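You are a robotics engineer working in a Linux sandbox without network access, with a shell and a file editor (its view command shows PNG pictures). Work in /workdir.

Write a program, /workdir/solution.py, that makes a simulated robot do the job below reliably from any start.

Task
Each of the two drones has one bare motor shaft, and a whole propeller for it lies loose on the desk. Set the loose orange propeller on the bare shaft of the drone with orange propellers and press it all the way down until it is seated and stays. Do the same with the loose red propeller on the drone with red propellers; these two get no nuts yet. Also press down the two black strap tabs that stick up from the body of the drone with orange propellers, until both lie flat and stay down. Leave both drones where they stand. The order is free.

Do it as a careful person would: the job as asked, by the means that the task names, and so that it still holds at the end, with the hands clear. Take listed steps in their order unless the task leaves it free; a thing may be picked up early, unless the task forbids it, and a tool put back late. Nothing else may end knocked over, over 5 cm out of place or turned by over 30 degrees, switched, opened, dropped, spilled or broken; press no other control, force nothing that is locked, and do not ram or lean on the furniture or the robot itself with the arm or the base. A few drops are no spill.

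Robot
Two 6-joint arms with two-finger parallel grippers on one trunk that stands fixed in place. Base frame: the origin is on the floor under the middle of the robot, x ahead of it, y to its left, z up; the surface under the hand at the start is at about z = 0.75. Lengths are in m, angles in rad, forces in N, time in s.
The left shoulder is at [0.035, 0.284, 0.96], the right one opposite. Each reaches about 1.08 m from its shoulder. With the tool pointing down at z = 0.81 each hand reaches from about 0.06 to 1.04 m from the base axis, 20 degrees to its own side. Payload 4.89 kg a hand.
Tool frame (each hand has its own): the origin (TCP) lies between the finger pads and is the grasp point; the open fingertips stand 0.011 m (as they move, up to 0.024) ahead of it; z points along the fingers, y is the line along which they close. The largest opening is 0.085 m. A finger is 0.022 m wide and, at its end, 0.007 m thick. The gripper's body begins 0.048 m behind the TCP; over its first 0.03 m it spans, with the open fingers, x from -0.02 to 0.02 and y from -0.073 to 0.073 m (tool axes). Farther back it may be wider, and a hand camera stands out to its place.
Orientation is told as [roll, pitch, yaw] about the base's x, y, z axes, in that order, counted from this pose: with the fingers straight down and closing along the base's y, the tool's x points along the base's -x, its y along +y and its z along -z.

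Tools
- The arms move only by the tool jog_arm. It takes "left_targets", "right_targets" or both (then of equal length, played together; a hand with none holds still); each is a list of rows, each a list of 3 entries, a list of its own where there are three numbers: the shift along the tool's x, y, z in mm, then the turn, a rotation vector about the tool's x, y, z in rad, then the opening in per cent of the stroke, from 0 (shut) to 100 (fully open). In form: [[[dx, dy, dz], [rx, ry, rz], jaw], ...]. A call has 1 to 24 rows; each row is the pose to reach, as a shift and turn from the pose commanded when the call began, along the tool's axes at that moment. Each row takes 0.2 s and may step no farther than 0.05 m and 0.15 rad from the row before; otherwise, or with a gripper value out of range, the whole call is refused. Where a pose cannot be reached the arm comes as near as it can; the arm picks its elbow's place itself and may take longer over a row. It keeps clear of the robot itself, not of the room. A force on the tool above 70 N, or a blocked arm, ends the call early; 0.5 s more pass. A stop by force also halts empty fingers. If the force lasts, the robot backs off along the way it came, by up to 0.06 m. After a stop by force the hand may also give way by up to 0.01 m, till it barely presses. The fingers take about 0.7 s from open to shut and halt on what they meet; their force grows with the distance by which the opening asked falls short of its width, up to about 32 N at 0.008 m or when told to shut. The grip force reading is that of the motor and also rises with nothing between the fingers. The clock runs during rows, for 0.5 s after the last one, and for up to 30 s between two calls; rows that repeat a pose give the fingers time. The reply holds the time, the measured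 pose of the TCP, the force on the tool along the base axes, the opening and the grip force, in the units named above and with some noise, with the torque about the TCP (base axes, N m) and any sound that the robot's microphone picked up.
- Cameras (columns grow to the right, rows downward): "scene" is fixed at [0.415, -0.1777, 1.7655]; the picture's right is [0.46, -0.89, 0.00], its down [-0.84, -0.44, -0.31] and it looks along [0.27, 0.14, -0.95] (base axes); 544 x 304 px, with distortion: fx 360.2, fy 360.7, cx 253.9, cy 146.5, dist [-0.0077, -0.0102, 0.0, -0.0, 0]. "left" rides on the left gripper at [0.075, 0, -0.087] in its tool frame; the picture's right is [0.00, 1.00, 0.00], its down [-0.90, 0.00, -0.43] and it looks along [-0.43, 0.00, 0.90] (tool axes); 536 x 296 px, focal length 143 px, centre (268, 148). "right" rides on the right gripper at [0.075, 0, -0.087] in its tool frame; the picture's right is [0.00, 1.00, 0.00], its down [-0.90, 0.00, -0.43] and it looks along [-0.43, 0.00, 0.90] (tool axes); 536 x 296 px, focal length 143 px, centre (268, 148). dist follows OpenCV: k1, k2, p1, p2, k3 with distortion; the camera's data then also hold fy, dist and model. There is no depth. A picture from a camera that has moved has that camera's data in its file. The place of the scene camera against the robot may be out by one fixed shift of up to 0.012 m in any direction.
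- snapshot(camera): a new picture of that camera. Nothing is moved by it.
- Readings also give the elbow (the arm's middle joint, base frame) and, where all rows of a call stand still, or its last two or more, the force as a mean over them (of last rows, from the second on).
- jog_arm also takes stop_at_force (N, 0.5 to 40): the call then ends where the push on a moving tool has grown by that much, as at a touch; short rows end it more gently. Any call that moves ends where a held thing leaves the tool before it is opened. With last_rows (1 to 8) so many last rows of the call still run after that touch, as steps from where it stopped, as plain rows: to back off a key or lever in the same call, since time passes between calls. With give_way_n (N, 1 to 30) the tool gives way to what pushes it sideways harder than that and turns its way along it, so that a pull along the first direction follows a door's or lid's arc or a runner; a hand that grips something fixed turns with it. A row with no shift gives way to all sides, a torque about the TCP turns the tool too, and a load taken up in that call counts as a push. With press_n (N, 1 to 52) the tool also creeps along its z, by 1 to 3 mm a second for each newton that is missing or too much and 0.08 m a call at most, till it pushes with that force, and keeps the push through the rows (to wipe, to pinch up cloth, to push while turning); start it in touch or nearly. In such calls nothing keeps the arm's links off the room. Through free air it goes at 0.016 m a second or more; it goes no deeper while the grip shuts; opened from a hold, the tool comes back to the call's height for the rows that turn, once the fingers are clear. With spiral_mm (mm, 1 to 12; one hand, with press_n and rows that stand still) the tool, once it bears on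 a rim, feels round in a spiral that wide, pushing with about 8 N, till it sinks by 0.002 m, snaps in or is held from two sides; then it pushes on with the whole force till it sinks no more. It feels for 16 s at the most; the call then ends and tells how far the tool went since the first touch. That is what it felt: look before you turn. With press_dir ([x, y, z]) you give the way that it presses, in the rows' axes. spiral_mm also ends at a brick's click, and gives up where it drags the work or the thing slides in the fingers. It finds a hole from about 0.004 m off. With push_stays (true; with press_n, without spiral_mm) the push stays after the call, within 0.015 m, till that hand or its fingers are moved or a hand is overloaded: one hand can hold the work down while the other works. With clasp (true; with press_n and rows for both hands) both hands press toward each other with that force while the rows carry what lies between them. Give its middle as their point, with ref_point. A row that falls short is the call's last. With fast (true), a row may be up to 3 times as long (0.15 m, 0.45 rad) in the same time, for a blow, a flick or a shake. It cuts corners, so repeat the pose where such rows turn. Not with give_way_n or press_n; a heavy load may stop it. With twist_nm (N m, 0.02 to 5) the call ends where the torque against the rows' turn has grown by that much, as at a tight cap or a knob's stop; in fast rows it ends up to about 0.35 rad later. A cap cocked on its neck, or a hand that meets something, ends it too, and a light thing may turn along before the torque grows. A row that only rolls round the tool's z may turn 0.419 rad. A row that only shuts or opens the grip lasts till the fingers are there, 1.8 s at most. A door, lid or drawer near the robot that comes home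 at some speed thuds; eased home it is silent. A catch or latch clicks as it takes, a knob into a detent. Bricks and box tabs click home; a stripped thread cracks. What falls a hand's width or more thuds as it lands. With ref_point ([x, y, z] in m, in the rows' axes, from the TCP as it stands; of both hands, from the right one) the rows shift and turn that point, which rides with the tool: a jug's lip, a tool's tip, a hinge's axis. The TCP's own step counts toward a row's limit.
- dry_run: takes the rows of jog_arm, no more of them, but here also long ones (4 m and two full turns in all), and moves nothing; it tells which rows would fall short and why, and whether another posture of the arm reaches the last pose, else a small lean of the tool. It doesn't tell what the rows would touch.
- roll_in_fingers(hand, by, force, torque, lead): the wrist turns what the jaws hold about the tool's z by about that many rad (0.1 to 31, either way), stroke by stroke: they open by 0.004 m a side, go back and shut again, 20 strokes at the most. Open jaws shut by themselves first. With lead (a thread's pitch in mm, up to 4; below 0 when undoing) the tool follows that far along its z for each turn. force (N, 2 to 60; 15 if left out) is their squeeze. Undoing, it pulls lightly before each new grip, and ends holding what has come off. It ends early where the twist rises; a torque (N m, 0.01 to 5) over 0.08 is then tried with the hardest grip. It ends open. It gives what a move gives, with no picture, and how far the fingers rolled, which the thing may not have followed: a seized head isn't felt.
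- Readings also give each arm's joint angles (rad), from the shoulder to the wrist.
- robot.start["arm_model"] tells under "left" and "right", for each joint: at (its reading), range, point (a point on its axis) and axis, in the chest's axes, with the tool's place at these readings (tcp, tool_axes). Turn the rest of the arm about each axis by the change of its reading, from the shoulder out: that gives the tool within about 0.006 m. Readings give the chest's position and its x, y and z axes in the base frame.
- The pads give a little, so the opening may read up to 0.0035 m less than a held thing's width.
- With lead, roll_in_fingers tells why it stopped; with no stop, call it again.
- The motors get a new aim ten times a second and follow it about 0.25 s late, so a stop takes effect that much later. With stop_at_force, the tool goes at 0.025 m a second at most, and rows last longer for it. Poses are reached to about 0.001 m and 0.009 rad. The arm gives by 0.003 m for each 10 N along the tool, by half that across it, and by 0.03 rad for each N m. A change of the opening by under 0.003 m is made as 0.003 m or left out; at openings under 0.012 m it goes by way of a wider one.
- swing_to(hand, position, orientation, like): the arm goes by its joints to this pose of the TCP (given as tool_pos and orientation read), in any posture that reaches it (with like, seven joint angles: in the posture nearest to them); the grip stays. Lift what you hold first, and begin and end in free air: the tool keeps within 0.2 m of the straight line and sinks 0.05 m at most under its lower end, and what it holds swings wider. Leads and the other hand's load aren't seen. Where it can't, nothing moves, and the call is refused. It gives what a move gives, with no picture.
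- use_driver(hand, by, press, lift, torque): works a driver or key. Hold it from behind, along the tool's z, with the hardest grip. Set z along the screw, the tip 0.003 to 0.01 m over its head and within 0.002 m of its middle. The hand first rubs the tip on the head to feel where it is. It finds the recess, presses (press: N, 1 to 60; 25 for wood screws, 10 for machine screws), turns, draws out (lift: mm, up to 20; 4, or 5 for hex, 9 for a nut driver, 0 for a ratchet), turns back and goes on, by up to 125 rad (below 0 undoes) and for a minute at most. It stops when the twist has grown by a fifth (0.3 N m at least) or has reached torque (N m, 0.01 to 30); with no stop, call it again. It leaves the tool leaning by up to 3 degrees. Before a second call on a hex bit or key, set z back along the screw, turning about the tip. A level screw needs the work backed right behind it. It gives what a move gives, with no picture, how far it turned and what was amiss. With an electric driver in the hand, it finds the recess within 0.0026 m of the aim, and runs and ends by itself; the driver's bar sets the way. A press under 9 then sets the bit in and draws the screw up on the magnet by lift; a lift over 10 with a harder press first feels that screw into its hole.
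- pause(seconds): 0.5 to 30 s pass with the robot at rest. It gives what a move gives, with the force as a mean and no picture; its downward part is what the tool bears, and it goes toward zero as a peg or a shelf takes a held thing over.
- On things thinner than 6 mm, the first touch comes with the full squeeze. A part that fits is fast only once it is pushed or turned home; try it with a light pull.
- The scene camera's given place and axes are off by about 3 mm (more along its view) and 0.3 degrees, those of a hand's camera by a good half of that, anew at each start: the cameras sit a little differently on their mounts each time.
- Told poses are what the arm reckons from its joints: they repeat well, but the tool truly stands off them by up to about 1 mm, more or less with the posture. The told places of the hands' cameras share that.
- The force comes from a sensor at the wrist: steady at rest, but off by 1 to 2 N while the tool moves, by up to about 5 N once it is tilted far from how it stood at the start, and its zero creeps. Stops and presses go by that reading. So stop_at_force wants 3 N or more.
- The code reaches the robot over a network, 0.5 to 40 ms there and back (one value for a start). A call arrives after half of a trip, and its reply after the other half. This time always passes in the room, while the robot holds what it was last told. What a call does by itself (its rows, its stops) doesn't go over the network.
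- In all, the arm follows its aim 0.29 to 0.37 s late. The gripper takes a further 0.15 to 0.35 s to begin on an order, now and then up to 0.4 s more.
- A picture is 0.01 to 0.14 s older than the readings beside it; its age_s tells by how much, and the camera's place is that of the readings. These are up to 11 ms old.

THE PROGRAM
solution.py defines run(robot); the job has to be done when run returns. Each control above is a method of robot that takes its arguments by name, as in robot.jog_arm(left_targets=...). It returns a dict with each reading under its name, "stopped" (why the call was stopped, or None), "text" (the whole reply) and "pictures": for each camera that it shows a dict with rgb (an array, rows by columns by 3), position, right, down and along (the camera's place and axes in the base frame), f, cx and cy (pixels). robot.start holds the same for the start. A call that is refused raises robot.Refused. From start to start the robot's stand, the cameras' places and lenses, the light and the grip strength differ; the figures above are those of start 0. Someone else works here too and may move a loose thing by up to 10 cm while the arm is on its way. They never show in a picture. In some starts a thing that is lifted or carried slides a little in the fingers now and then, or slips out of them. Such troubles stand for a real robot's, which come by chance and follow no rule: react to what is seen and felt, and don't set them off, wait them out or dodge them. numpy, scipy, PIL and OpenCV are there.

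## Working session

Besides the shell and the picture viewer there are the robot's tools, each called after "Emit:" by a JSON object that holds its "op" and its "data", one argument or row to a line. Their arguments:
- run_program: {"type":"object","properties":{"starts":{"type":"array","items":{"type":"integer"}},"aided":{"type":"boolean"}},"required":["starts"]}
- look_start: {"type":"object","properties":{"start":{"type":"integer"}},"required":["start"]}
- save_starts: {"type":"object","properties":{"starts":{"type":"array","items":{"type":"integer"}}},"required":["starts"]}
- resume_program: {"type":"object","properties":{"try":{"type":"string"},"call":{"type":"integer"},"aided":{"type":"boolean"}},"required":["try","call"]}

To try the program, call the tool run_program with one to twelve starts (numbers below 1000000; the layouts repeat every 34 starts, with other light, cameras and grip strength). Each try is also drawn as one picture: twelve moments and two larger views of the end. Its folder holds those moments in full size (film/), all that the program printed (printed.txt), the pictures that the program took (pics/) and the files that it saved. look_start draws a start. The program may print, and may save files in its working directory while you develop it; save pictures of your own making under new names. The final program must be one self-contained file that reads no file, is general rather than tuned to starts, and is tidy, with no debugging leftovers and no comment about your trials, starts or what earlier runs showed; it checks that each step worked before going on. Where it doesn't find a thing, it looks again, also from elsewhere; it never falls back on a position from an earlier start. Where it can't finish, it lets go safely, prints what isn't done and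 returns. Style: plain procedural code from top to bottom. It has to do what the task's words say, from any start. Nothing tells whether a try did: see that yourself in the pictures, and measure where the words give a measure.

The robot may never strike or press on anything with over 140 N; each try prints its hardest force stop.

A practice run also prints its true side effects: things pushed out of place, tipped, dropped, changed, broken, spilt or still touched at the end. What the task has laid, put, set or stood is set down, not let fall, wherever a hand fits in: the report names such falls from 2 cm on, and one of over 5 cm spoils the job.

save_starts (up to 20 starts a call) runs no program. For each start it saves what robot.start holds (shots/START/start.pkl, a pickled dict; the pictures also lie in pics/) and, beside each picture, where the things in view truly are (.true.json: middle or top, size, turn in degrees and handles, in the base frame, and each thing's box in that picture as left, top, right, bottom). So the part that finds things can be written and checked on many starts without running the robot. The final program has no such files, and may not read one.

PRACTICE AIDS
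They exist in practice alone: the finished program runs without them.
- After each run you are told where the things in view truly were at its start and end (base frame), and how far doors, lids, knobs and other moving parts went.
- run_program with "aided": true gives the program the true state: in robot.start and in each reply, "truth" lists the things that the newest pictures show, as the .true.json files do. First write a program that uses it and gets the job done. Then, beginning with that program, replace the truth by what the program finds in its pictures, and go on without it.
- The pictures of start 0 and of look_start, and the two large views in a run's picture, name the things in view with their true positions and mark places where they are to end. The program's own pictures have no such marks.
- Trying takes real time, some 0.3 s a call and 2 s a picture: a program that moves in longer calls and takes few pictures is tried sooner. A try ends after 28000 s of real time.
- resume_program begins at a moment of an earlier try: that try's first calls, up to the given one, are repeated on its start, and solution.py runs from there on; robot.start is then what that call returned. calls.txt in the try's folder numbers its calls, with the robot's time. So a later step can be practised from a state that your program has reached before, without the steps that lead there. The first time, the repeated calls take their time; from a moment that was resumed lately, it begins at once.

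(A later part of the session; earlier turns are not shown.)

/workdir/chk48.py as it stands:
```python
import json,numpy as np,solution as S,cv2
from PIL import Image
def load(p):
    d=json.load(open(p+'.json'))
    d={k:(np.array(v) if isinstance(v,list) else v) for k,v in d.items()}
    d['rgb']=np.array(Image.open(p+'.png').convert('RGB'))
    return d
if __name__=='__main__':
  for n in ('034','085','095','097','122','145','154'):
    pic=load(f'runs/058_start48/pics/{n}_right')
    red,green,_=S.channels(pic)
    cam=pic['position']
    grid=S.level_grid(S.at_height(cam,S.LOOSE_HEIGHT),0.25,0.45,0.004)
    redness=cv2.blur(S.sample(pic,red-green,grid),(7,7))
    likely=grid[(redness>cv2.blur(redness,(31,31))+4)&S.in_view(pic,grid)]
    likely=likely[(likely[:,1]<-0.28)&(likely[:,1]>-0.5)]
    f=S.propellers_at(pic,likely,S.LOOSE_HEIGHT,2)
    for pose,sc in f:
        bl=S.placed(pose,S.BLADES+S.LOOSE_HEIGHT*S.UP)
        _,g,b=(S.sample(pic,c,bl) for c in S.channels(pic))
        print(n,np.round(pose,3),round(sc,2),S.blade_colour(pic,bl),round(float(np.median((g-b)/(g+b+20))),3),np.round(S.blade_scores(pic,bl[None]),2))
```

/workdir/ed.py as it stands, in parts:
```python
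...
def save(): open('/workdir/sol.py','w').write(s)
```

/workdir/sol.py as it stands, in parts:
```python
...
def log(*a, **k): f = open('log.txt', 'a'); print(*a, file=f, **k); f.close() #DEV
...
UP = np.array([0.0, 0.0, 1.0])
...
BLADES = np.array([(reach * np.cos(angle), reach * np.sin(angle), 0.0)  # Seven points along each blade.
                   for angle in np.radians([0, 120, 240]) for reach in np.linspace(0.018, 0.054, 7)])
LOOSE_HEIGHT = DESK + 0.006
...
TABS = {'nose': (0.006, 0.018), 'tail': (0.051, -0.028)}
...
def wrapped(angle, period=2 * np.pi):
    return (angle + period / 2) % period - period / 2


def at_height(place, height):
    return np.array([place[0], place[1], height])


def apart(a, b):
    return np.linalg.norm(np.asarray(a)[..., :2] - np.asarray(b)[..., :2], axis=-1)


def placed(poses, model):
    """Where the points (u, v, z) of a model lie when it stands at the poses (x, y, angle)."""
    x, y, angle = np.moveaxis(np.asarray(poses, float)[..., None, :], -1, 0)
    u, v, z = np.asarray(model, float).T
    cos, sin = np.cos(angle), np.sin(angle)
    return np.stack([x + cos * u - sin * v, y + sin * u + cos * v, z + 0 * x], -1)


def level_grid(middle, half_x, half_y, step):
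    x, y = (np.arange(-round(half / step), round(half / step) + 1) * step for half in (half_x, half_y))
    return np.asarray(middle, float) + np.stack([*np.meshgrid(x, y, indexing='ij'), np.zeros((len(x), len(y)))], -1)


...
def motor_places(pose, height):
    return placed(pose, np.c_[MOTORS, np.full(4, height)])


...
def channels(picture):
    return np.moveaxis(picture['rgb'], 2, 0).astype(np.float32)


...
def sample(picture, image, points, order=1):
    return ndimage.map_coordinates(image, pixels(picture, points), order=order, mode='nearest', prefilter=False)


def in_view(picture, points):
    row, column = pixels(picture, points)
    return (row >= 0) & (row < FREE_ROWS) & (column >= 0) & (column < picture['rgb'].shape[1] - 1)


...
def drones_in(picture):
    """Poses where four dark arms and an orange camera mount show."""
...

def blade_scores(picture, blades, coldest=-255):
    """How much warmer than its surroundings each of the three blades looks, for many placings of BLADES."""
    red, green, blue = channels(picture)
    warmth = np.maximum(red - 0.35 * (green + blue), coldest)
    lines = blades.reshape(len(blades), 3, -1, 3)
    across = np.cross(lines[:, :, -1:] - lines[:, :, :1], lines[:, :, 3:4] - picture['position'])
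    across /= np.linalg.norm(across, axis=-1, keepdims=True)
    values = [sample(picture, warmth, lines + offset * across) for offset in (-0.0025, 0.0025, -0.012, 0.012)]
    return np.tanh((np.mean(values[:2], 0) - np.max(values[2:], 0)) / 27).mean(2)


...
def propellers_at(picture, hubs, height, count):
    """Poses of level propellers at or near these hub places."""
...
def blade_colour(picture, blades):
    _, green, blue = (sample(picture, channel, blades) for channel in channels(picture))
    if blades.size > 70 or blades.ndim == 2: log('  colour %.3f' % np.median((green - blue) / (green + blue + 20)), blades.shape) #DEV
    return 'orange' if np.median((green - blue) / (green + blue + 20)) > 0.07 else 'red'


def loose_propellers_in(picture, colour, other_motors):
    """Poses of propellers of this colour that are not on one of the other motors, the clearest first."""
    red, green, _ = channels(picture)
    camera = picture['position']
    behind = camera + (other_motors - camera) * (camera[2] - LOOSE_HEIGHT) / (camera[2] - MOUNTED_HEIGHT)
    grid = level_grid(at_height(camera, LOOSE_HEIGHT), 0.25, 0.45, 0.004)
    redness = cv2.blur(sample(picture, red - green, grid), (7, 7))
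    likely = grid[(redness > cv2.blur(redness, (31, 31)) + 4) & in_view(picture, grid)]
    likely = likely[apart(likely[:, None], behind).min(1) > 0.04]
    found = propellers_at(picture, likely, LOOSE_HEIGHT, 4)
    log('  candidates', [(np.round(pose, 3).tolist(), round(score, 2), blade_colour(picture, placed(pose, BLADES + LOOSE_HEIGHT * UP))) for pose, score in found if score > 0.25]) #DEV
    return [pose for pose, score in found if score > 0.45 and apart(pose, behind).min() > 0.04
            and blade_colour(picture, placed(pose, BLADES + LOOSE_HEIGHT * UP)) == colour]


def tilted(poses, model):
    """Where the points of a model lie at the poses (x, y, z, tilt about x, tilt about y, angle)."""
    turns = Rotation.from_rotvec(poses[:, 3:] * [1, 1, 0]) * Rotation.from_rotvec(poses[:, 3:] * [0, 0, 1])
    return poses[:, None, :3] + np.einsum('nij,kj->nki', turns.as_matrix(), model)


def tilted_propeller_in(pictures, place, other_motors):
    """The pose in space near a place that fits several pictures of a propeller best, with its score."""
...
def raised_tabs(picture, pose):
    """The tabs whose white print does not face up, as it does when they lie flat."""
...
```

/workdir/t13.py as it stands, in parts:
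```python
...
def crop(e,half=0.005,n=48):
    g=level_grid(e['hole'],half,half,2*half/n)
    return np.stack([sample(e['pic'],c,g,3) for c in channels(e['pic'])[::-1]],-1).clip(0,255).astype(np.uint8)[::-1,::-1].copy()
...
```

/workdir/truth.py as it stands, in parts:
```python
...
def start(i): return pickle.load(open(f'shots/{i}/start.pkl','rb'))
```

View /workdir/sheet_rest.png

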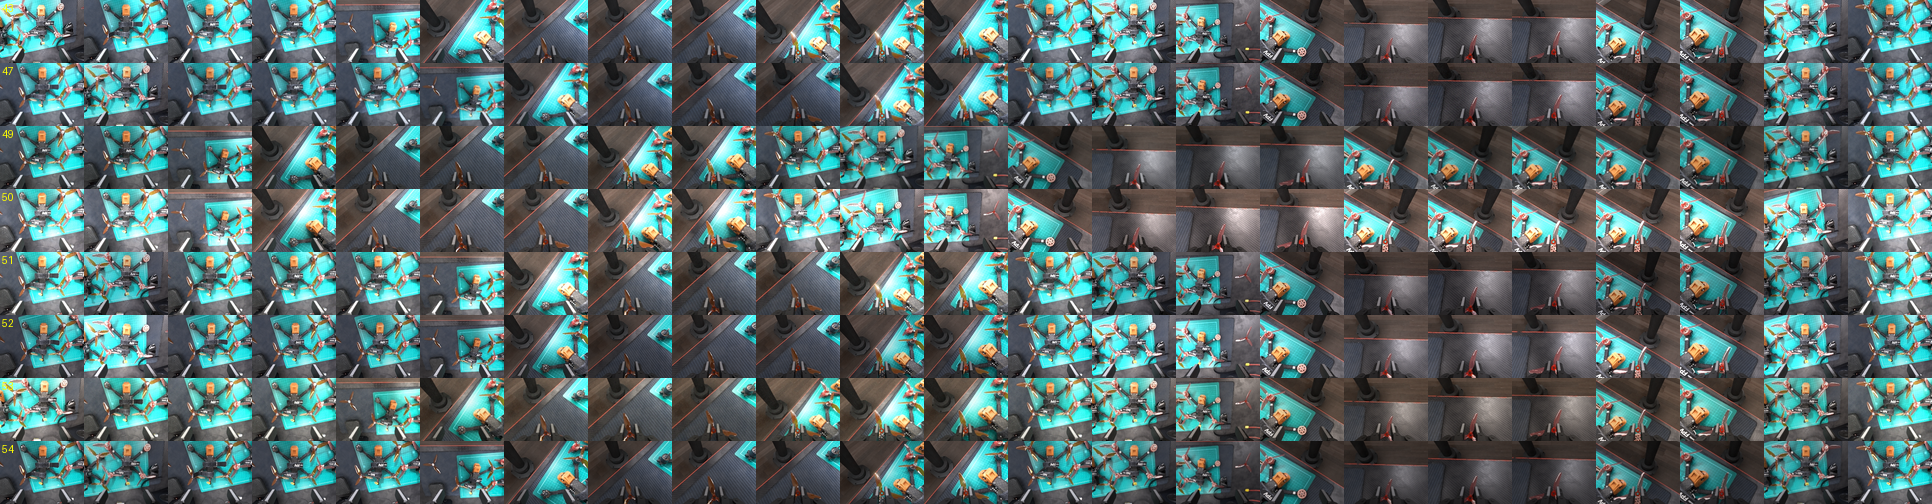

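```bash
cd /workdir && nproc && cat > col_collect.py <<'E'
import json,glob,os,re,pickle,numpy as np,solution as S,cv2
from multiprocessing import Pool
from chk48 import load
def one(p):
    try:
        d=json.load(open(p+'.json'))
    except Exception: return []
    if 'along' not in d or not(1.0<d['position'][2]<1.12 and abs(d['along'][2]+0.9376)<0.02): return []
    pic=load(p); out=[]
    red,green,_=S.channels(pic); cam=pic['position']
    drones=[pose for pose,sc in S.drones_in(pic) if sc>0.4]
    motors=[]
    for pose in drones:
        ms=S.motor_places(pose,S.MOUNTED_HEIGHT); motors+=list(ms)
        if S.apart(pose,cam)<0.04 and cam[2]<1.06:
            seen=[S.propellers_at(pic,m[None],S.MOUNTED_HEIGHT,1)[0] for m in ms]
            ok=[q for q,sc in seen if sc>0.45]
            if len(ok)>=2: out.append((p,'mounted','orange' if pose[1]<-0.02 else 'red',S.placed(ok,S.BLADES+S.MOUNTED_HEIGHT*S.UP)))
    grid=S.level_grid(S.at_height(cam,S.LOOSE_HEIGHT),0.25,0.45,0.004)
    redness=cv2.blur(S.sample(pic,red-green,grid),(7,7))
    likely=grid[(redness>cv2.blur(redness,(31,31))+4)&S.in_view(pic,grid)]
    likely=likely[((likely[:,1]<-0.33)|(likely[:,1]>0.31))&(likely[:,0]>0.6)&(likely[:,0]<0.81)]
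    for pose,sc in S.propellers_at(pic,likely,S.LOOSE_HEIGHT,2):
        if sc>0.55: out.append((p,'loose','orange' if pose[1]<0 else 'red',S.placed(pose[None],S.BLADES+S.LOOSE_HEIGHT*S.UP)))
    return out
if __name__=='__main__':
    latest={}
    for d in sorted(glob.glob('runs/*_start*')):
        s=int(re.search(r'start(\d+)',d).group(1))
        n=len(glob.glob(d+'/pics/*.png'))
        if n>=latest.get(s,(0,0))[0]*0.5 and n>12: latest[s]=(n,d)
    ps=[f[:-4] for n,d in latest.values() for f in sorted(glob.glob(d+'/pics/*.png')) if 'scene' not in f]
    print(len(latest),len(ps))
    with Pool(os.cpu_count()) as P: res=sum(P.map(one,ps,8),[])
    pickle.dump(res,open('col.pkl','wb')); print(len(res))
E
time OMP_NUM_THREADS=1 python col_collect.py; ls shots | wc -l
```

```text
2
55 3739
1236
34
real	2m59.110s
user	5m5.859s
sys	0m43.760s
```

```bash
cd /workdir && cat > col_an.py <<'E'
import pickle,re,numpy as np,solution as S,cv2
from chk48 import load
from scipy import ndimage
res=pickle.load(open('col.pkl','rb'))
rows=[]
for p,kind,truth,bl in res:
    pic=load(p); ch=S.channels(pic)
    r,g,b=(S.sample(pic,c,bl) for c in ch)
    f={}
    f['cur']=np.median((g-b)/(g+b+20))
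    f['p75']=np.percentile((g-b)/(g+b+20),75)
    f['hue']=np.median((g-b)/np.maximum(r-b,5))
    # against the surroundings
    lines=bl.reshape(-1,7,3)
    d=lines[:,-1:]-lines[:,:1]; d/=np.linalg.norm(d,axis=-1,keepdims=True)
    ac=np.cross(d,S.UP)
    bg=np.array([[S.sample(pic,c,lines+o*ac) for c in ch] for o in (-0.015,0.015)])
    fg=np.array([S.sample(pic,c,lines) for c in ch])
    yel=lambda v:(v[1]-v[2])/(v[1]+v[2]+20)
    f['rel']=np.median(yel(fg))-np.median([yel(x) for x in bg])
    f['bg']=np.median([yel(x) for x in bg])
    # whole picture cast
    f['all']=np.median((ch[1]-ch[2])/(ch[1]+ch[2]+20))
    f['cur-all']=f['cur']-f['all']
    # the reddest of three lines across the blade
    c3=np.array([[S.sample(pic,c,lines+o*ac) for c in ch] for o in (-0.003,0,0.003)])
    k=np.argmax((c3[:,0]-c3[:,2])/(c3[:,0]+c3[:,2]+20),0)
    best=np.take_along_axis(c3,k[None,None],0)[0]
    f['best']=np.median(yel(best))
    f['besthue']=np.median((best[1]-best[2])/np.maximum(best[0]-best[2],5))
    w=np.maximum(best[0]-best[2],0)
    f['sumhue']=np.sum(c3[:,1]-c3[:,2])/np.sum(c3[:,0]-c3[:,2])
    rows.append((p,kind,truth,f))
pickle.dump(rows,open('col_rows.pkl','wb'))
for k in rows[0][3]:
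    print(k)
    for kind in ('loose','mounted'):
        for t in ('orange','red'):
            v=np.array([f[k] for p,kk,tt,f in rows if kk==kind and tt==t])
            print('  ',kind,t,len(v),np.round(np.percentile(v,[0,1,10,50,90,99,100]),3))
E
python col_an.py
```

```text
cur
   loose orange 394 [0.056 0.065 0.112 0.144 0.172 0.194 0.243]
   loose red 251 [-0.034 -0.026 -0.022 -0.004  0.015  0.024  0.025]
   mounted orange 329 [0.132 0.14  0.165 0.204 0.251 0.333 0.353]
   mounted red 262 [-0.02  -0.019 -0.014  0.     0.014  0.023  0.027]
p75
   loose orange 394 [0.083 0.097 0.134 0.168 0.207 0.245 0.476]
   loose red 251 [-0.029 -0.022 -0.016 -0.     0.019  0.029  0.032]
   mounted orange 329 [0.196 0.214 0.246 0.307 0.379 0.436 0.454]
   mounted red 262 [-0.011 -0.009 -0.004  0.005  0.022  0.032  0.033]
hue
   loose orange 394 [0.276 0.291 0.323 0.355 0.383 0.438 0.452]
   loose red 251 [-0.211 -0.169 -0.107 -0.021  0.057  0.092  0.112]
   mounted orange 329 [0.442 0.479 0.524 0.612 0.697 0.757 0.79 ]
   mounted red 262 [-0.78  -0.437 -0.311  0.005  0.148  0.23   0.315]
rel
   loose orange 394 [0.09  0.123 0.171 0.198 0.21  0.227 0.282]
   loose red 251 [0.002 0.004 0.008 0.011 0.015 0.02  0.028]
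   mounted orange 329 [0.137 0.152 0.176 0.205 0.249 0.321 0.34 ]
   mounted red 262 [-0.006 -0.004 -0.001  0.003  0.005  0.007  0.01 ]
bg
   loose orange 394 [-0.085 -0.082 -0.073 -0.053 -0.031 -0.02  -0.018]
   loose red 251 [-0.045 -0.041 -0.034 -0.015  0.006  0.016  0.018]
   mounted orange 329 [-0.03  -0.029 -0.018 -0.002  0.013  0.023  0.023]
   mounted red 262 [-0.024 -0.019 -0.016 -0.003  0.015  0.022  0.023]
all
   loose orange 394 [-0.042 -0.038 -0.027 -0.008  0.016  0.029  0.032]
   loose red 251 [-0.04  -0.035 -0.031 -0.013  0.007  0.017  0.017]
   mounted orange 329 [-0.042 -0.042 -0.029 -0.01   0.008  0.02   0.024]
   mounted red 262 [-0.04  -0.035 -0.032 -0.014  0.006  0.014  0.015]
cur-all
   loose orange 394 [0.033 0.074 0.12  0.155 0.167 0.176 0.235]
   loose red 251 [-0.011  0.001  0.005  0.008  0.012  0.016  0.018]
   mounted orange 329 [0.142 0.158 0.183 0.212 0.252 0.325 0.345]
   mounted red 262 [0.    0.002 0.007 0.015 0.02  0.024 0.025]
best
   loose orange 394 [0.082 0.098 0.122 0.153 0.183 0.224 0.345]
   loose red 251 [-0.036 -0.028 -0.024 -0.005  0.015  0.024  0.027]
   mounted orange 329 [0.163 0.17  0.2   0.242 0.315 0.377 0.398]
   mounted red 262 [-0.022 -0.02  -0.016  0.     0.018  0.029  0.03 ]
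besthue
   loose orange 394 [0.279 0.304 0.327 0.358 0.385 0.431 0.444]
   loose red 251 [-0.212 -0.172 -0.108 -0.023  0.052  0.09   0.099]
   mounted orange 329 [0.48  0.498 0.524 0.605 0.676 0.743 0.777]
   mounted red 262 [-0.638 -0.344 -0.256  0.004  0.123  0.208  0.239]
sumhue
   loose orange 394 [0.268 0.28  0.306 0.339 0.371 0.445 0.469]
   loose red 251 [-0.249 -0.201 -0.129 -0.026  0.06   0.098  0.123]
   mounted orange 329 [0.496 0.525 0.568 0.645 0.736 0.833 0.865]
   mounted red 262 [-19.387  -8.412  -0.786   0.084   0.484   7.983  53.764]
```

```bash
cd /workdir && python - <<'E'
s=open('sol.py').read()
def sub(a,b):
    global s
    assert s.count(a)==1,(a,s.count(a))
    s=s.replace(a,b)
sub('''def blade_scores(picture, blades, coldest=-255):
    """How much warmer than its surroundings each of the three blades looks, for many placings of BLADES."""
    red, green, blue = channels(picture)
    warmth = np.maximum(red - 0.35 * (green + blue), coldest)
    lines = blades.reshape(len(blades), 3, -1, 3)
    across = np.cross(lines[:, :, -1:] - lines[:, :, :1], lines[:, :, 3:4] - picture['position'])
    across /= np.linalg.norm(across, axis=-1, keepdims=True)
    values = [sample(picture, warmth, lines + offset * across) for offset in (-0.0025, 0.0025, -0.012, 0.012)]
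    return np.tanh((np.mean(values[:2], 0) - np.max(values[2:], 0)) / 27).mean(2)
''','''def along_blades(picture, image, blades):
    """An image's values on the blades and to either side of them, for many placings of BLADES."""
    lines = blades.reshape(len(blades), 3, -1, 3)
    across = np.cross(lines[:, :, -1:] - lines[:, :, :1], lines[:, :, 3:4] - picture['position'])
    across /= np.linalg.norm(across, axis=-1, keepdims=True)
    values = [sample(picture, image, lines + offset * across) for offset in (-0.0025, 0.0025, -0.012, 0.012)]
    return values[:2], values[2:]


def blade_scores(picture, blades, coldest=-255):
    """How much warmer than its surroundings each of the three blades looks, for many placings of BLADES."""
    red, green, blue = channels(picture)
    on, beside = along_blades(picture, np.maximum(red - 0.35 * (green + blue), coldest), blades)
    return np.tanh((np.mean(on, 0) - np.max(beside, 0)) / 27).mean(2)
''')
sub('''    _, green, blue = (sample(picture, channel, blades) for channel in channels(picture))
    return 'orange' if np.median((green - blue) / (green + blue + 20)) > 0.07 else 'red'
''','''    """Orange blades are yellower than their surroundings and red ones are not, whatever the camera's colour cast."""
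    _, green, blue = channels(picture)
    on, beside = along_blades(picture, (green - blue) / (green + blue + 20), blades)
    return 'orange' if np.percentile(on, 75) - np.median(beside) > 0.07 else 'red'
''')
sub("""blade_colour(picture, placed(pose, BLADES + LOOSE_HEIGHT * UP))""","""blade_colour(picture, placed([pose], BLADES + LOOSE_HEIGHT * UP))""")
open('sol.py','w').write(s)
E
grep -n "blade_colour" sol.py; grep -v '#DEV' sol.py > cand.py
cat > col_an2.py <<'E'
import pickle,re,json,glob,os,numpy as np,cand as S
from chk48 import load
from multiprocessing import Pool
def val(pic,bl):
    _,g,b=S.channels(pic)
    on,be=S.along_blades(pic,(g-b)/(g+b+20),bl)
    g2,b2=(S.sample(pic,c,bl) for c in (g,b))
    return [np.percentile(on,75)-np.median(be),np.median(on)-np.median(be),np.median((g2-b2)/(g2+b2+20))]
def trip(t):
    pics=[load(p) for p in t]
    place=pics[0]['position']-[0.02,0,0]
    others=[]
    # the drones' other motors, from the newest view of a drone before these pictures
    d=os.path.dirname(t[0])
    for f in sorted(glob.glob(d+'/*.png'))[::-1]:
        if f[:-4]<t[0] and 'scene' not in f and not os.path.basename(f).startswith('000'):
            q=load(f[:-4])
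            if 1.04<q['position'][2]<1.06:
                dr=[p for p,sc in S.drones_in(q) if sc>0.4 and S.apart(p,q['position'])<0.05]
                if dr:
                    ms=S.motor_places(dr[0],S.MOUNTED_HEIGHT)
                    others=ms[np.argsort(S.apart(ms,place))[1:]]; break
    if len(others)==0: return None
    pose,sc=S.tilted_propeller_in(pics,place,others)
    return t[0],'orange' if place[1]<0 else 'red',sc,pose,[val(p,S.tilted(pose[None],S.BLADES)) for p in pics]
if __name__=='__main__':
    res=pickle.load(open('col.pkl','rb'))
    rows=[(kind,t,val(load(p),bl)) for p,kind,t,bl in res]
    for i,name in enumerate(('p75rel','medrel','old')):
        print(name)
        for kind in ('loose','mounted'):
            for t in ('orange','red'):
                v=np.array([f[i] for kk,tt,f in rows if kk==kind and tt==t])
                print('  ',kind,t,len(v),np.round(np.percentile(v,[0,1,10,50,90,99,100]),3))
    ts=[]
    for d in sorted(glob.glob('runs/*_start*'))[::-1]:
        fs=[f[:-5] for f in sorted(glob.glob(d+'/pics/*.json')) if 'true' not in f and 'scene' not in f]
        z=[json.load(open(f+'.json')) for f in fs]
        ok=[abs(q['position'][2]-1.01)<0.004 and abs(q['along'][2]+0.9376)<0.02 for q in z]
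        i=0
        while i<len(fs)-2:
            if all(ok[i:i+3]): ts.append(fs[i:i+3]); i+=3
            else: i+=1
    print(len(ts)); ts=ts[:110]
    with Pool(2) as P: out=[r for r in P.map(trip,ts) if r]
    pickle.dump(out,open('col_trip.pkl','wb'))
    for t in ('orange','red'):
        v=np.array([np.median(r[4],0) for r in out if r[1]==t and r[2]>0.53])
        print('tilted',t,len(v)); print(np.round(np.percentile(v,[0,5,10,50,90,95,100],axis=0).T,3))
E
time OMP_NUM_THREADS=1 python col_an2.py
```

```text
206:def blade_colour(picture, blades):
222:    log('  candidates', [(np.round(pose, 3).tolist(), round(score, 2), blade_colour(picture, placed(pose, BLADES + LOOSE_HEIGHT * UP))) for pose, score in found if score > 0.25]) #DEV
224:            and blade_colour(picture, placed(pose, BLADES + LOOSE_HEIGHT * UP)) == colour]
458:    colour = blade_colour(picture, placed(mounted, BLADES + MOUNTED_HEIGHT * UP))
508:    colours = [blade_colour(picture, tilted(pose[None], BLADES)) for picture in pictures]Traceback (most recent call last):
  File "<stdin>", line 30, in <module>
  File "<stdin>", line 4, in sub
AssertionError: ("    _, green, blue = (sample(picture, channel, blades) for channel in channels(picture))\n    return 'orange' if np.median((green - blue) / (green + blue + 20)) > 0.07 else 'red'\n", 0)
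Traceback (most recent call last):
  File "/workdir/col_an2.py", line 28, in <module>
    rows=[(kind,t,val(load(p),bl)) for p,kind,t,bl in res]
                  ~~~^^^^^^^^^^^^
  File "/workdir/col_an2.py", line 6, in val
    on,be=S.along_blades(pic,(g-b)/(g+b+20),bl)
          ^^^^^^^^^^^^^^
AttributeError: module 'cand' has no attribute 'along_blades'

real	0m0.485s
user	0m0.432s
sys	0m0.048s
```

```bash
cd /workdir && sed -n 204,226p sol.py | cut -c1-200
```

```text
def blade_colour(picture, blades):
    _, green, blue = (sample(picture, channel, blades) for channel in channels(picture))
    if blades.size > 70 or blades.ndim == 2: log('  colour %.3f' % np.median((green - blue) / (green + blue + 20)), blades.shape) #DEV
    return 'orange' if np.median((green - blue) / (green + blue + 20)) > 0.07 else 'red'


def loose_propellers_in(picture, colour, other_motors):
    """Poses of propellers of this colour that are not on one of the other motors, the clearest first."""
    red, green, _ = channels(picture)
    camera = picture['position']
    behind = camera + (other_motors - camera) * (camera[2] - LOOSE_HEIGHT) / (camera[2] - MOUNTED_HEIGHT)
    grid = level_grid(at_height(camera, LOOSE_HEIGHT), 0.25, 0.45, 0.004)
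    redness = cv2.blur(sample(picture, red - green, grid), (7, 7))
    likely = grid[(redness > cv2.blur(redness, (31, 31)) + 4) & in_view(picture, grid)]
    likely = likely[apart(likely[:, None], behind).min(1) > 0.04]
    found = propellers_at(picture, likely, LOOSE_HEIGHT, 4)
    log('  candidates', [(np.round(pose, 3).tolist(), round(score, 2), blade_colour(picture, placed(pose, BLADES + LOOSE_HEIGHT * UP))) for pose, score in found if score > 0.25]) #DEV
    return [pose for pose, score in found if score > 0.45 and apart(pose, behind).min() > 0.04
            and blade_colour(picture, placed(pose, BLADES + LOOSE_HEIGHT * UP)) == colour]
```

```bash
cd /workdir && python - <<'E'
s=open('sol.py').read()
s=''.join(l for l in s.splitlines(True) if not ("log('  colour" in l or "log('  candidates" in l))
def sub(a,b):
    global s
    assert s.count(a)==1,(a,s.count(a))
    s=s.replace(a,b)
sub('''def blade_scores(picture, blades, coldest=-255):
    """How much warmer than its surroundings each of the three blades looks, for many placings of BLADES."""
    red, green, blue = channels(picture)
    warmth = np.maximum(red - 0.35 * (green + blue), coldest)
    lines = blades.reshape(len(blades), 3, -1, 3)
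    across = np.cross(lines[:, :, -1:] - lines[:, :, :1], lines[:, :, 3:4] - picture['position'])
    across /= np.linalg.norm(across, axis=-1, keepdims=True)
    values = [sample(picture, warmth, lines + offset * across) for offset in (-0.0025, 0.0025, -0.012, 0.012)]
    return np.tanh((np.mean(values[:2], 0) - np.max(values[2:], 0)) / 27).mean(2)
''','''def along_blades(picture, image, blades):
    """An image's values on the blades and to either side of them, for many placings of BLADES."""
    lines = blades.reshape(len(blades), 3, -1, 3)
    across = np.cross(lines[:, :, -1:] - lines[:, :, :1], lines[:, :, 3:4] - picture['position'])
    across /= np.linalg.norm(across, axis=-1, keepdims=True)
    values = [sample(picture, image, lines + offset * across) for offset in (-0.0025, 0.0025, -0.012, 0.012)]
    return values[:2], values[2:]


def blade_scores(picture, blades, coldest=-255):
    """How much warmer than its surroundings each of the three blades looks, for many placings of BLADES."""
    red, green, blue = channels(picture)
    on, beside = along_blades(picture, np.maximum(red - 0.35 * (green + blue), coldest), blades)
    return np.tanh((np.mean(on, 0) - np.max(beside, 0)) / 27).mean(2)
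''')
sub('''    _, green, blue = (sample(picture, channel, blades) for channel in channels(picture))
    return 'orange' if np.median((green - blue) / (green + blue + 20)) > 0.07 else 'red'
''','''    """Orange blades are yellower than their surroundings and red ones are not, whatever the camera's colour cast."""
    _, green, blue = channels(picture)
    on, beside = along_blades(picture, (green - blue) / (green + blue + 20), blades)
    return 'orange' if np.percentile(on, 75) - np.median(beside) > 0.07 else 'red'
''')
sub("""blade_colour(picture, placed(pose, BLADES + LOOSE_HEIGHT * UP))""","""blade_colour(picture, placed([pose], BLADES + LOOSE_HEIGHT * UP))""")
open('sol.py','w').write(s)
E
grep -v '#DEV' sol.py > cand.py; time OMP_NUM_THREADS=1 python col_an2.py
```

```text
p75rel
   loose orange 394 [0.147 0.16  0.187 0.212 0.238 0.267 0.361]
   loose red 251 [0.007 0.009 0.011 0.015 0.02  0.029 0.045]
   mounted orange 329 [0.198 0.205 0.229 0.266 0.33  0.382 0.404]
   mounted red 262 [0.001 0.002 0.004 0.008 0.013 0.016 0.017]
medrel
   loose orange 394 [0.096 0.121 0.148 0.185 0.203 0.217 0.253]
   loose red 251 [0.002 0.004 0.007 0.011 0.015 0.018 0.036]
   mounted orange 329 [0.117 0.125 0.145 0.177 0.22  0.258 0.292]
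   mounted red 262 [-0.004 -0.002 -0.001  0.003  0.005  0.006  0.007]
old
   loose orange 394 [0.056 0.065 0.112 0.144 0.172 0.194 0.243]
   loose red 251 [-0.034 -0.026 -0.022 -0.004  0.015  0.024  0.025]
   mounted orange 329 [0.132 0.14  0.165 0.204 0.251 0.333 0.353]
   mounted red 262 [-0.02  -0.019 -0.014  0.     0.014  0.023  0.027]
192
tilted orange 53
[[0.168 0.194 0.228 0.301 0.359 0.371 0.392]
 [0.105 0.125 0.141 0.218 0.265 0.274 0.299]
 [0.093 0.117 0.133 0.218 0.279 0.293 0.316]]
tilted red 46
[[ 0.006  0.01   0.012  0.045  0.052  0.054  0.057]
 [-0.001  0.002  0.005  0.035  0.043  0.044  0.046]
 [-0.03  -0.023 -0.017  0.007  0.017  0.018  0.021]]
real	2m6.810s
user	3m38.179s
sys	0m11.176s
```

```bash
cd /workdir && sed -i "s/np.median(beside) > 0.07 else/np.median(beside) > 0.1 else/" sol.py && grep -v '#DEV' sol.py > cand.py && cat > marg.py <<'E'
import json,glob,os,re,pickle,numpy as np,cand as S,cv2
from multiprocessing import Pool
from chk48 import load
def one(p):
    d=json.load(open(p+'.json')); out=[]
    z,al=d['position'][2],d['along'][2]
    if abs(al+0.9376)<0.02 and abs(z-1.05)<0.006:
        pic=load(p)
        for pose,sc in S.drones_in(pic):
            if S.apart(pose,pic['position'])<0.03 and sc>0.2:
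                col='orange' if pose[1]<-0.02 else 'red'
                out.append(('drone '+col,sc,p))
                s=np.sort([S.propellers_at(pic,m[None],S.MOUNTED_HEIGHT,1)[0][1] for m in S.motor_places(pose,S.MOUNTED_HEIGHT)])
                out.append(('lowest motor '+col,s[0],p)); out.append(('second '+col,s[1],p)); out.append(('third '+col,s[2],p))
                if col=='orange':
                    grey=S.channels(pic).min(0)
                    for name,(u,v) in S.TABS.items():
                        pa=[S.level_grid([u,m,S.STRAP_TOP],0.005,h,0.001).reshape(-1,3) for m,h in ((0.85*v,0.012),(v-np.sign(v)*0.03,0.005))]
                        l,st=(S.sample(pic,grey,S.placed(pose,x)) for x in pa)
                        m=np.percentile(l,75)-np.median(st)
                        out.append((f'tab {name} '+('raised' if m<50 else 'flat'),m,p))
    return out
if __name__=='__main__':
    ps=[f[:-4] for f in sorted(glob.glob('runs/05[6-9]_start*/pics/*.png')) if 'scene' not in f and '/000' not in f]
    with Pool(2) as P: res=sum(P.map(one,ps,8),[])
    for k in sorted({r[0] for r in res}):
        v=np.array([r[1] for r in res if r[0]==k])
        print(k,len(v),np.round(np.percentile(v,[0,2,10,50,90,98,100]),2))
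    for c in ('orange','red'):
        print(c,np.round(np.sort([r[1] for r in res if r[0]=='lowest motor '+c]),2))
E
time OMP_NUM_THREADS=1 python marg.py
```

```text
drone orange 123 [0.49 0.57 0.65 0.72 0.77 0.79 0.8 ]
drone red 53 [0.68 0.69 0.71 0.74 0.77 0.78 0.79]
lowest motor orange 123 [-0.04 -0.01  0.01  0.08  0.89  0.97  0.98]
lowest motor red 53 [-0.05  0.12  0.13  0.18  0.82  0.84  0.88]
second orange 123 [0.83 0.84 0.86 0.95 0.98 0.99 0.99]
second red 53 [0.71 0.71 0.75 0.81 0.86 0.92 0.94]
tab nose flat 81 [ 82.75  92.62 105.43 136.09 148.85 156.01 157.68]
tab nose raised 42 [-38.48 -37.25 -28.08 -15.97  -5.87  -3.71  -3.41]
tab tail flat 81 [ 91.41  94.26 100.68 117.08 132.74 138.76 141.21]
tab tail raised 42 [-14.1  -13.89 -10.24  -3.67   5.53   9.24  10.56]
third orange 123 [0.93 0.94 0.96 0.98 0.99 0.99 0.99]
third red 53 [0.8  0.8  0.83 0.86 0.92 0.95 0.97]
orange [-0.04 -0.01 -0.01 -0.01 -0.    0.    0.01  0.01  0.01  0.01  0.01  0.01
  0.01  0.01  0.01  0.01  0.01  0.01  0.01  0.02  0.02  0.02  0.02  0.02
  0.02  0.02  0.02  0.02  0.02  0.03  0.03  0.03  0.03  0.03  0.03  0.03
  0.03  0.03  0.03  0.03  0.03  0.04  0.04  0.04  0.04  0.04  0.04  0.04
  0.04  0.05  0.05  0.05  0.05  0.05  0.05  0.06  0.06  0.07  0.07  0.08
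  0.08  0.08  0.09  0.09  0.09  0.09  0.09  0.1   0.1   0.1   0.11  0.11
  0.11  0.11  0.11  0.11  0.12  0.12  0.12  0.12  0.12  0.13  0.13  0.13
  0.14  0.17  0.4   0.68  0.69  0.77  0.77  0.78  0.79  0.81  0.81  0.81
  0.82  0.82  0.82  0.83  0.83  0.84  0.85  0.85  0.86  0.86  0.86  0.88
  0.88  0.88  0.89  0.9   0.9   0.92  0.93  0.94  0.95  0.95  0.95  0.96
  0.97  0.98  0.98]
red [-0.05  0.12  0.12  0.12  0.12  0.12  0.13  0.14  0.14  0.15  0.15  0.15
  0.15  0.15  0.15  0.16  0.16  0.16  0.16  0.16  0.16  0.17  0.17  0.17
  0.17  0.18  0.18  0.18  0.18  0.2   0.2   0.2   0.21  0.24  0.26  0.27
  0.28  0.29  0.29  0.48  0.64  0.68  0.76  0.77  0.77  0.77  0.8   0.82
  0.83  0.83  0.84  0.84  0.88]
real	0m21.471s
user	0m36.482s
sys	0m5.065s
```

```bash
cd /workdir && cat >> marg.py <<'E'
    for r in sorted([r for r in res if r[0]=='drone orange'],key=lambda r:r[1])[:8]:
        pic=load(r[2]); print(r[2],round(r[1],2),[(np.round(p,3).tolist(),round(s,2)) for p,s in S.drones_in(pic)])
E
OMP_NUM_THREADS=1 python marg.py | tail -8
```

```text
runs/057_start40/pics/100_right 0.49 [([0.823, -0.129, -0.145], np.float32(0.49)), ([0.799, 0.05, -0.826], np.float32(0.35)), ([0.931, 0.186, 0.773], np.float32(0.33))]
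runs/057_start40/pics/016_right 0.5 [([0.824, -0.129, -0.167], np.float32(0.5)), ([0.818, 0.091, 0.152], np.float32(0.32)), ([0.909, 0.257, 1.21], np.float32(0.25))]
runs/057_start40/pics/032_right 0.57 [([0.824, -0.128, -0.163], np.float32(0.57)), ([0.819, 0.108, -0.129], np.float32(0.44)), ([0.928, 0.191, 0.747], np.float32(0.32))]
runs/057_start40/pics/006_right 0.58 [([0.824, -0.129, -0.171], np.float32(0.58)), ([0.819, 0.108, -0.13], np.float32(0.41)), ([0.932, 0.188, 0.792], np.float32(0.33))]
runs/057_start40/pics/034_right 0.6 [([0.824, -0.128, -0.163], np.float32(0.6)), ([0.799, 0.049, -0.827], np.float32(0.36)), ([0.931, 0.187, 0.789], np.float32(0.35))]
runs/057_start40/pics/289_right 0.61 [([0.825, -0.127, -0.148], np.float32(0.61)), ([0.806, 0.223, 0.99], np.float32(0.4)), ([0.794, 0.061, -1.192], np.float32(0.35))]
runs/056_start36/pics/006_right 0.63 [([0.826, -0.127, -0.171], np.float32(0.63)), ([0.82, 0.108, -0.129], np.float32(0.46)), ([0.797, 0.222, 1.047], np.float32(0.34))]
runs/058_start44/pics/006_right 0.63 [([0.825, -0.125, -0.167], np.float32(0.63)), ([0.819, 0.111, -0.087], np.float32(0.47)), ([0.798, 0.229, 1.028], np.float32(0.35))]
```

```bash
cd /workdir && python - <<'E'
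from PIL import Image
import numpy as np
fs=['runs/057_start40/pics/100_right','runs/057_start40/pics/016_right','runs/057_start40/pics/006_right','runs/058_start44/pics/006_right']
sh=Image.new('RGB',(1440,1080))
for i,f in enumerate(fs):
    sh.paste(Image.open(f+'.png').convert('RGB').crop((148,0,388,180)).resize((720,540),Image.BICUBIC),((i%2)*720,(i//2)*540))
sh.save('low.png')
E
```

```text
(no output)
```

View /workdir/low.png

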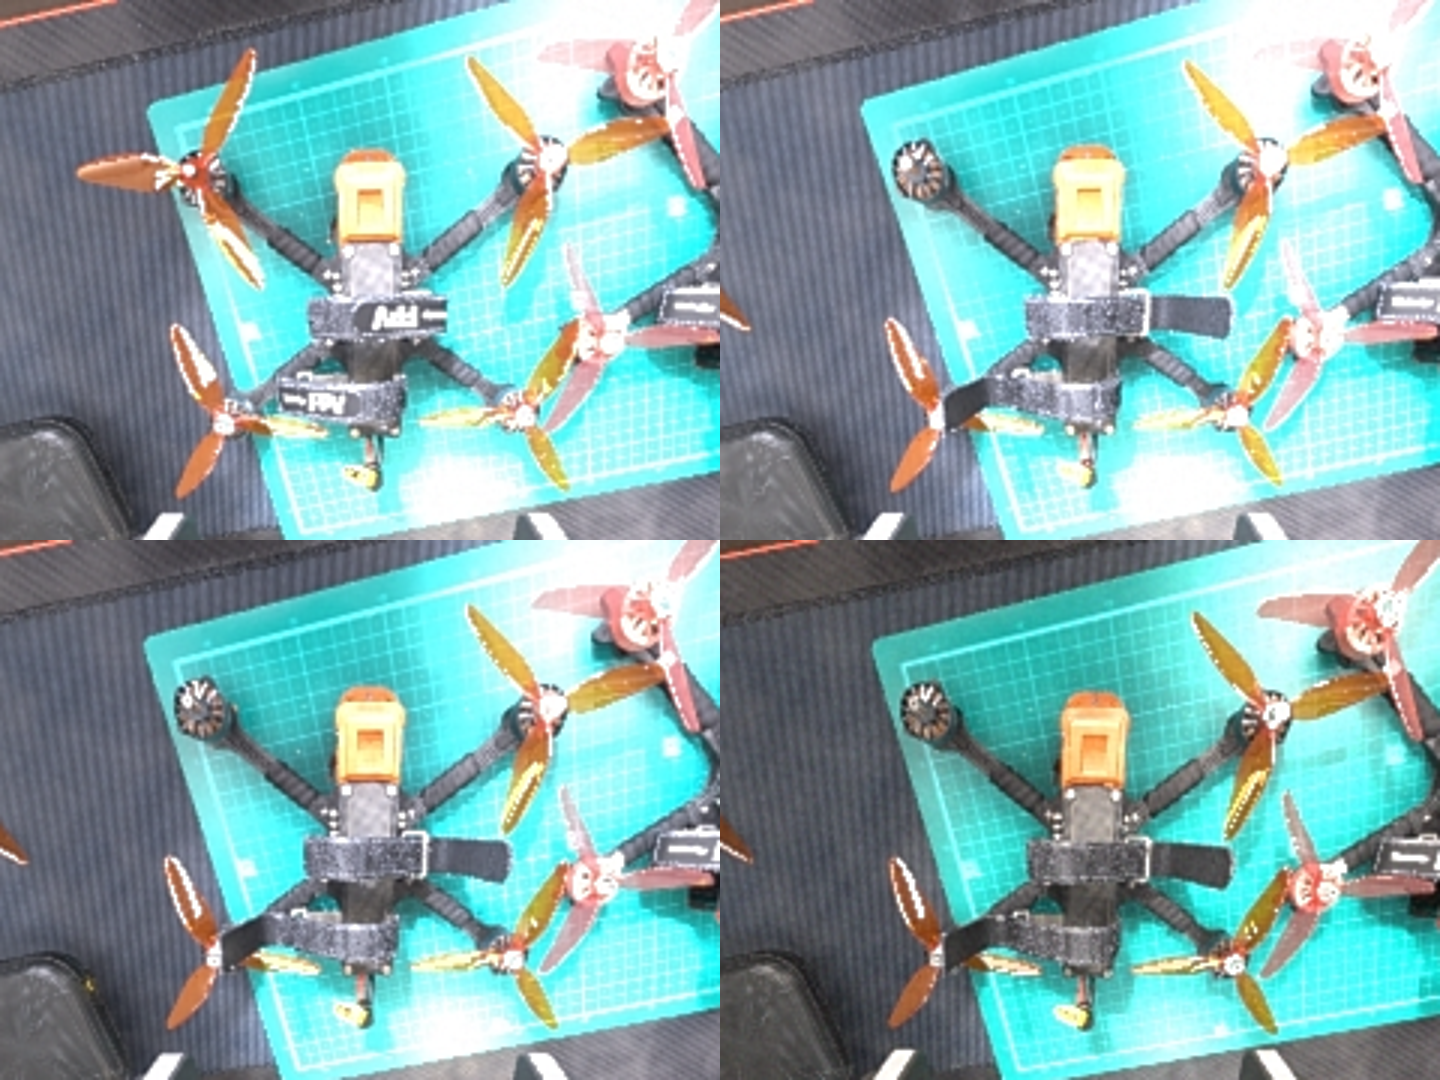

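```bash
cd /workdir && cat > stress.py <<'E'
import numpy as np,cand as S,cv2
from chk48 import load
def degrade(pic,gain,blur,cast=(1,1,1)):
    x=(pic['rgb']/255.)**2.2*gain*np.array(cast)
    if blur: x=cv2.GaussianBlur(x,(0,0),blur)
    return {**pic,'rgb':(255*np.clip(x,0,1)**(1/2.2)).astype(np.uint8)}
for f in ['runs/057_start40/pics/100_right','runs/057_start40/pics/016_right','runs/058_start48/pics/014_right','runs/058_start48/pics/032_right','runs/058_start45/pics/010_left','runs/058_start45/pics/014_right']:
    base=load(f); true=min(S.drones_in(base),key=lambda e:S.apart(e[0],base['position']))[0]
    print(f)
    for g,b in ((1,0),(1.3,0),(1.7,0),(2.2,0),(1.3,0.9),(0.5,0),(0.5,0.9)):
        pic=degrade(base,g,b)
        near=[(p,s) for p,s in S.drones_in(pic) if S.apart(p,true)<0.13]
        if not near: print('  ',g,b,'none'); continue
        p,s=near[0]
        seen=[S.propellers_at(pic,m[None],S.MOUNTED_HEIGHT,1)[0] for m in S.motor_places(p,S.MOUNTED_HEIGHT)]
        ok=[q for q,x in seen if x>0.45]
        print('  ',g,b,'score %.2f err %.1f mm %.1f deg'%(s,1000*S.apart(p,true),np.degrees(S.wrapped(p[2]-true[2]))),np.round([x for _,x in seen],2),S.blade_colour(pic,S.placed(ok,S.BLADES+S.MOUNTED_HEIGHT*S.UP)) if ok else None,S.raised_tabs(pic,p))
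E
OMP_NUM_THREADS=1 python stress.py
```

```text
runs/057_start40/pics/100_right
   1 0 score 0.49 err 0.0 mm 0.0 deg [1.   0.98 0.98 0.99] orange []
   1.3 0 score 0.43 err 5.6 mm 1.1 deg [1.   0.97 0.98 0.99] orange []
   1.7 0 score 0.24 err 102.9 mm 160.5 deg [-0.1  -0.04  0.19  0.03] None ['nose', 'tail']
   2.2 0 score 0.22 err 128.8 mm -3.0 deg [ 0.13  0.    0.01 -0.03] None ['nose']
   1.3 0.9 score 0.37 err 5.6 mm 0.9 deg [0.99 0.94 0.97 0.98] orange []
   0.5 0 score 0.44 err 5.4 mm 1.1 deg [0.99 0.94 0.94 0.96] orange ['tail']
   0.5 0.9 score 0.41 err 0.2 mm -0.2 deg [0.98 0.92 0.91 0.93] orange []
runs/057_start40/pics/016_right
   1 0 score 0.50 err 0.0 mm 0.0 deg [0.13 0.97 0.99 0.99] orange ['nose', 'tail']
   1.3 0 score 0.40 err 0.2 mm 0.1 deg [0.16 0.94 0.99 0.96] orange ['nose', 'tail']
   1.7 0 score 0.24 err 99.8 mm 151.3 deg [ 0.02 -0.02  0.19  0.04] None ['tail']
   2.2 0 score 0.20 err 86.4 mm -62.4 deg [ 0.    0.   -0.11  0.01] None ['nose']
   1.3 0.9 score 0.36 err 0.0 mm 0.0 deg [0.1  0.89 0.99 0.93] orange ['nose', 'tail']
   0.5 0 score 0.46 err 0.0 mm 0.0 deg [0.11 0.92 0.97 0.96] orange ['nose', 'tail']
   0.5 0.9 score 0.40 err 0.2 mm 0.0 deg [0.09 0.89 0.95 0.94] orange ['nose', 'tail']
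runs/058_start48/pics/014_right
   1 0 score 0.63 err 0.0 mm 0.0 deg [0.01 0.97 0.96 0.87] orange ['nose', 'tail']
   1.3 0 score 0.64 err 0.3 mm 0.0 deg [0.01 0.98 0.97 0.88] orange ['nose', 'tail']
   1.7 0 score 0.65 err 0.3 mm 0.0 deg [0.01 0.98 0.98 0.94] orange ['nose', 'tail']
   2.2 0 score 0.65 err 0.3 mm 0.2 deg [0.02 0.99 0.99 0.97] orange ['nose', 'tail']
   1.3 0.9 score 0.62 err 0.0 mm 0.0 deg [0.09 0.96 0.96 0.85] orange ['nose', 'tail']
   0.5 0 score 0.60 err 0.0 mm 0.0 deg [0.01 0.93 0.89 0.85] orange ['nose', 'tail']
   0.5 0.9 score 0.58 err 0.0 mm 0.0 deg [0.09 0.91 0.87 0.82] orange ['nose', 'tail']
runs/058_start48/pics/032_right
   1 0 score 0.68 err 0.0 mm 0.0 deg [0.11 0.97 0.94 0.88] orange []
   1.3 0 score 0.69 err 0.0 mm 0.0 deg [0.11 0.98 0.96 0.89] orange []
   1.7 0 score 0.70 err 0.0 mm 0.0 deg [0.11 0.98 0.97 0.96] orange []
   2.2 0 score 0.70 err 0.0 mm 0.0 deg [0.11 0.99 0.98 0.97] orange []
   1.3 0.9 score 0.66 err 0.2 mm -0.2 deg [0.1  0.96 0.94 0.85] orange []
   0.5 0 score 0.65 err 0.0 mm 0.0 deg [0.1  0.93 0.88 0.86] orange []
   0.5 0.9 score 0.62 err 0.0 mm -0.2 deg [0.09 0.9  0.84 0.82] orange []
runs/058_start45/pics/010_left
   1 0 score 0.75 err 0.0 mm 0.0 deg [0.84 0.24 0.84 0.95] red ['tail']
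   1.3 0 score 0.74 err 0.0 mm 0.0 deg [ 0.82 -0.05  0.86  0.95] red []
   1.7 0 score 0.71 err 0.3 mm 0.0 deg [ 0.81 -0.04  0.86  0.95] red []
   2.2 0 score 0.65 err 0.6 mm 0.4 deg [ 0.87 -0.04  0.82  0.93] red []
   1.3 0.9 score 0.71 err 1.3 mm -0.4 deg [ 0.86 -0.1   0.84  0.95] red []
   0.5 0 score 0.72 err 0.3 mm 0.0 deg [0.81 0.21 0.81 0.9 ] red ['nose', 'tail']
   0.5 0.9 score 0.69 err 1.0 mm -0.4 deg [0.79 0.23 0.75 0.88] red ['nose', 'tail']
runs/058_start45/pics/014_right
   1 0 score 0.76 err 0.3 mm -0.2 deg [-0.    0.96  0.96  0.84] orange ['nose', 'tail']
   1.3 0 score 0.77 err 0.2 mm 0.0 deg [-0.    0.97  0.97  0.84] orange ['nose', 'tail']
   1.7 0 score 0.78 err 0.7 mm 0.0 deg [0.02 0.98 0.98 0.85] orange ['nose', 'tail']
   2.2 0 score 0.78 err 0.7 mm 0.0 deg [0.02 0.98 0.98 0.94] orange ['nose', 'tail']
   1.3 0.9 score 0.73 err 0.4 mm -0.2 deg [-0.03  0.95  0.96  0.82] orange ['nose', 'tail']
   0.5 0 score 0.73 err 0.3 mm 0.0 deg [0.06 0.92 0.89 0.83] orange ['nose', 'tail']
   0.5 0.9 score 0.70 err 0.0 mm 0.0 deg [0.04 0.9  0.85 0.8 ] orange ['nose', 'tail']
```

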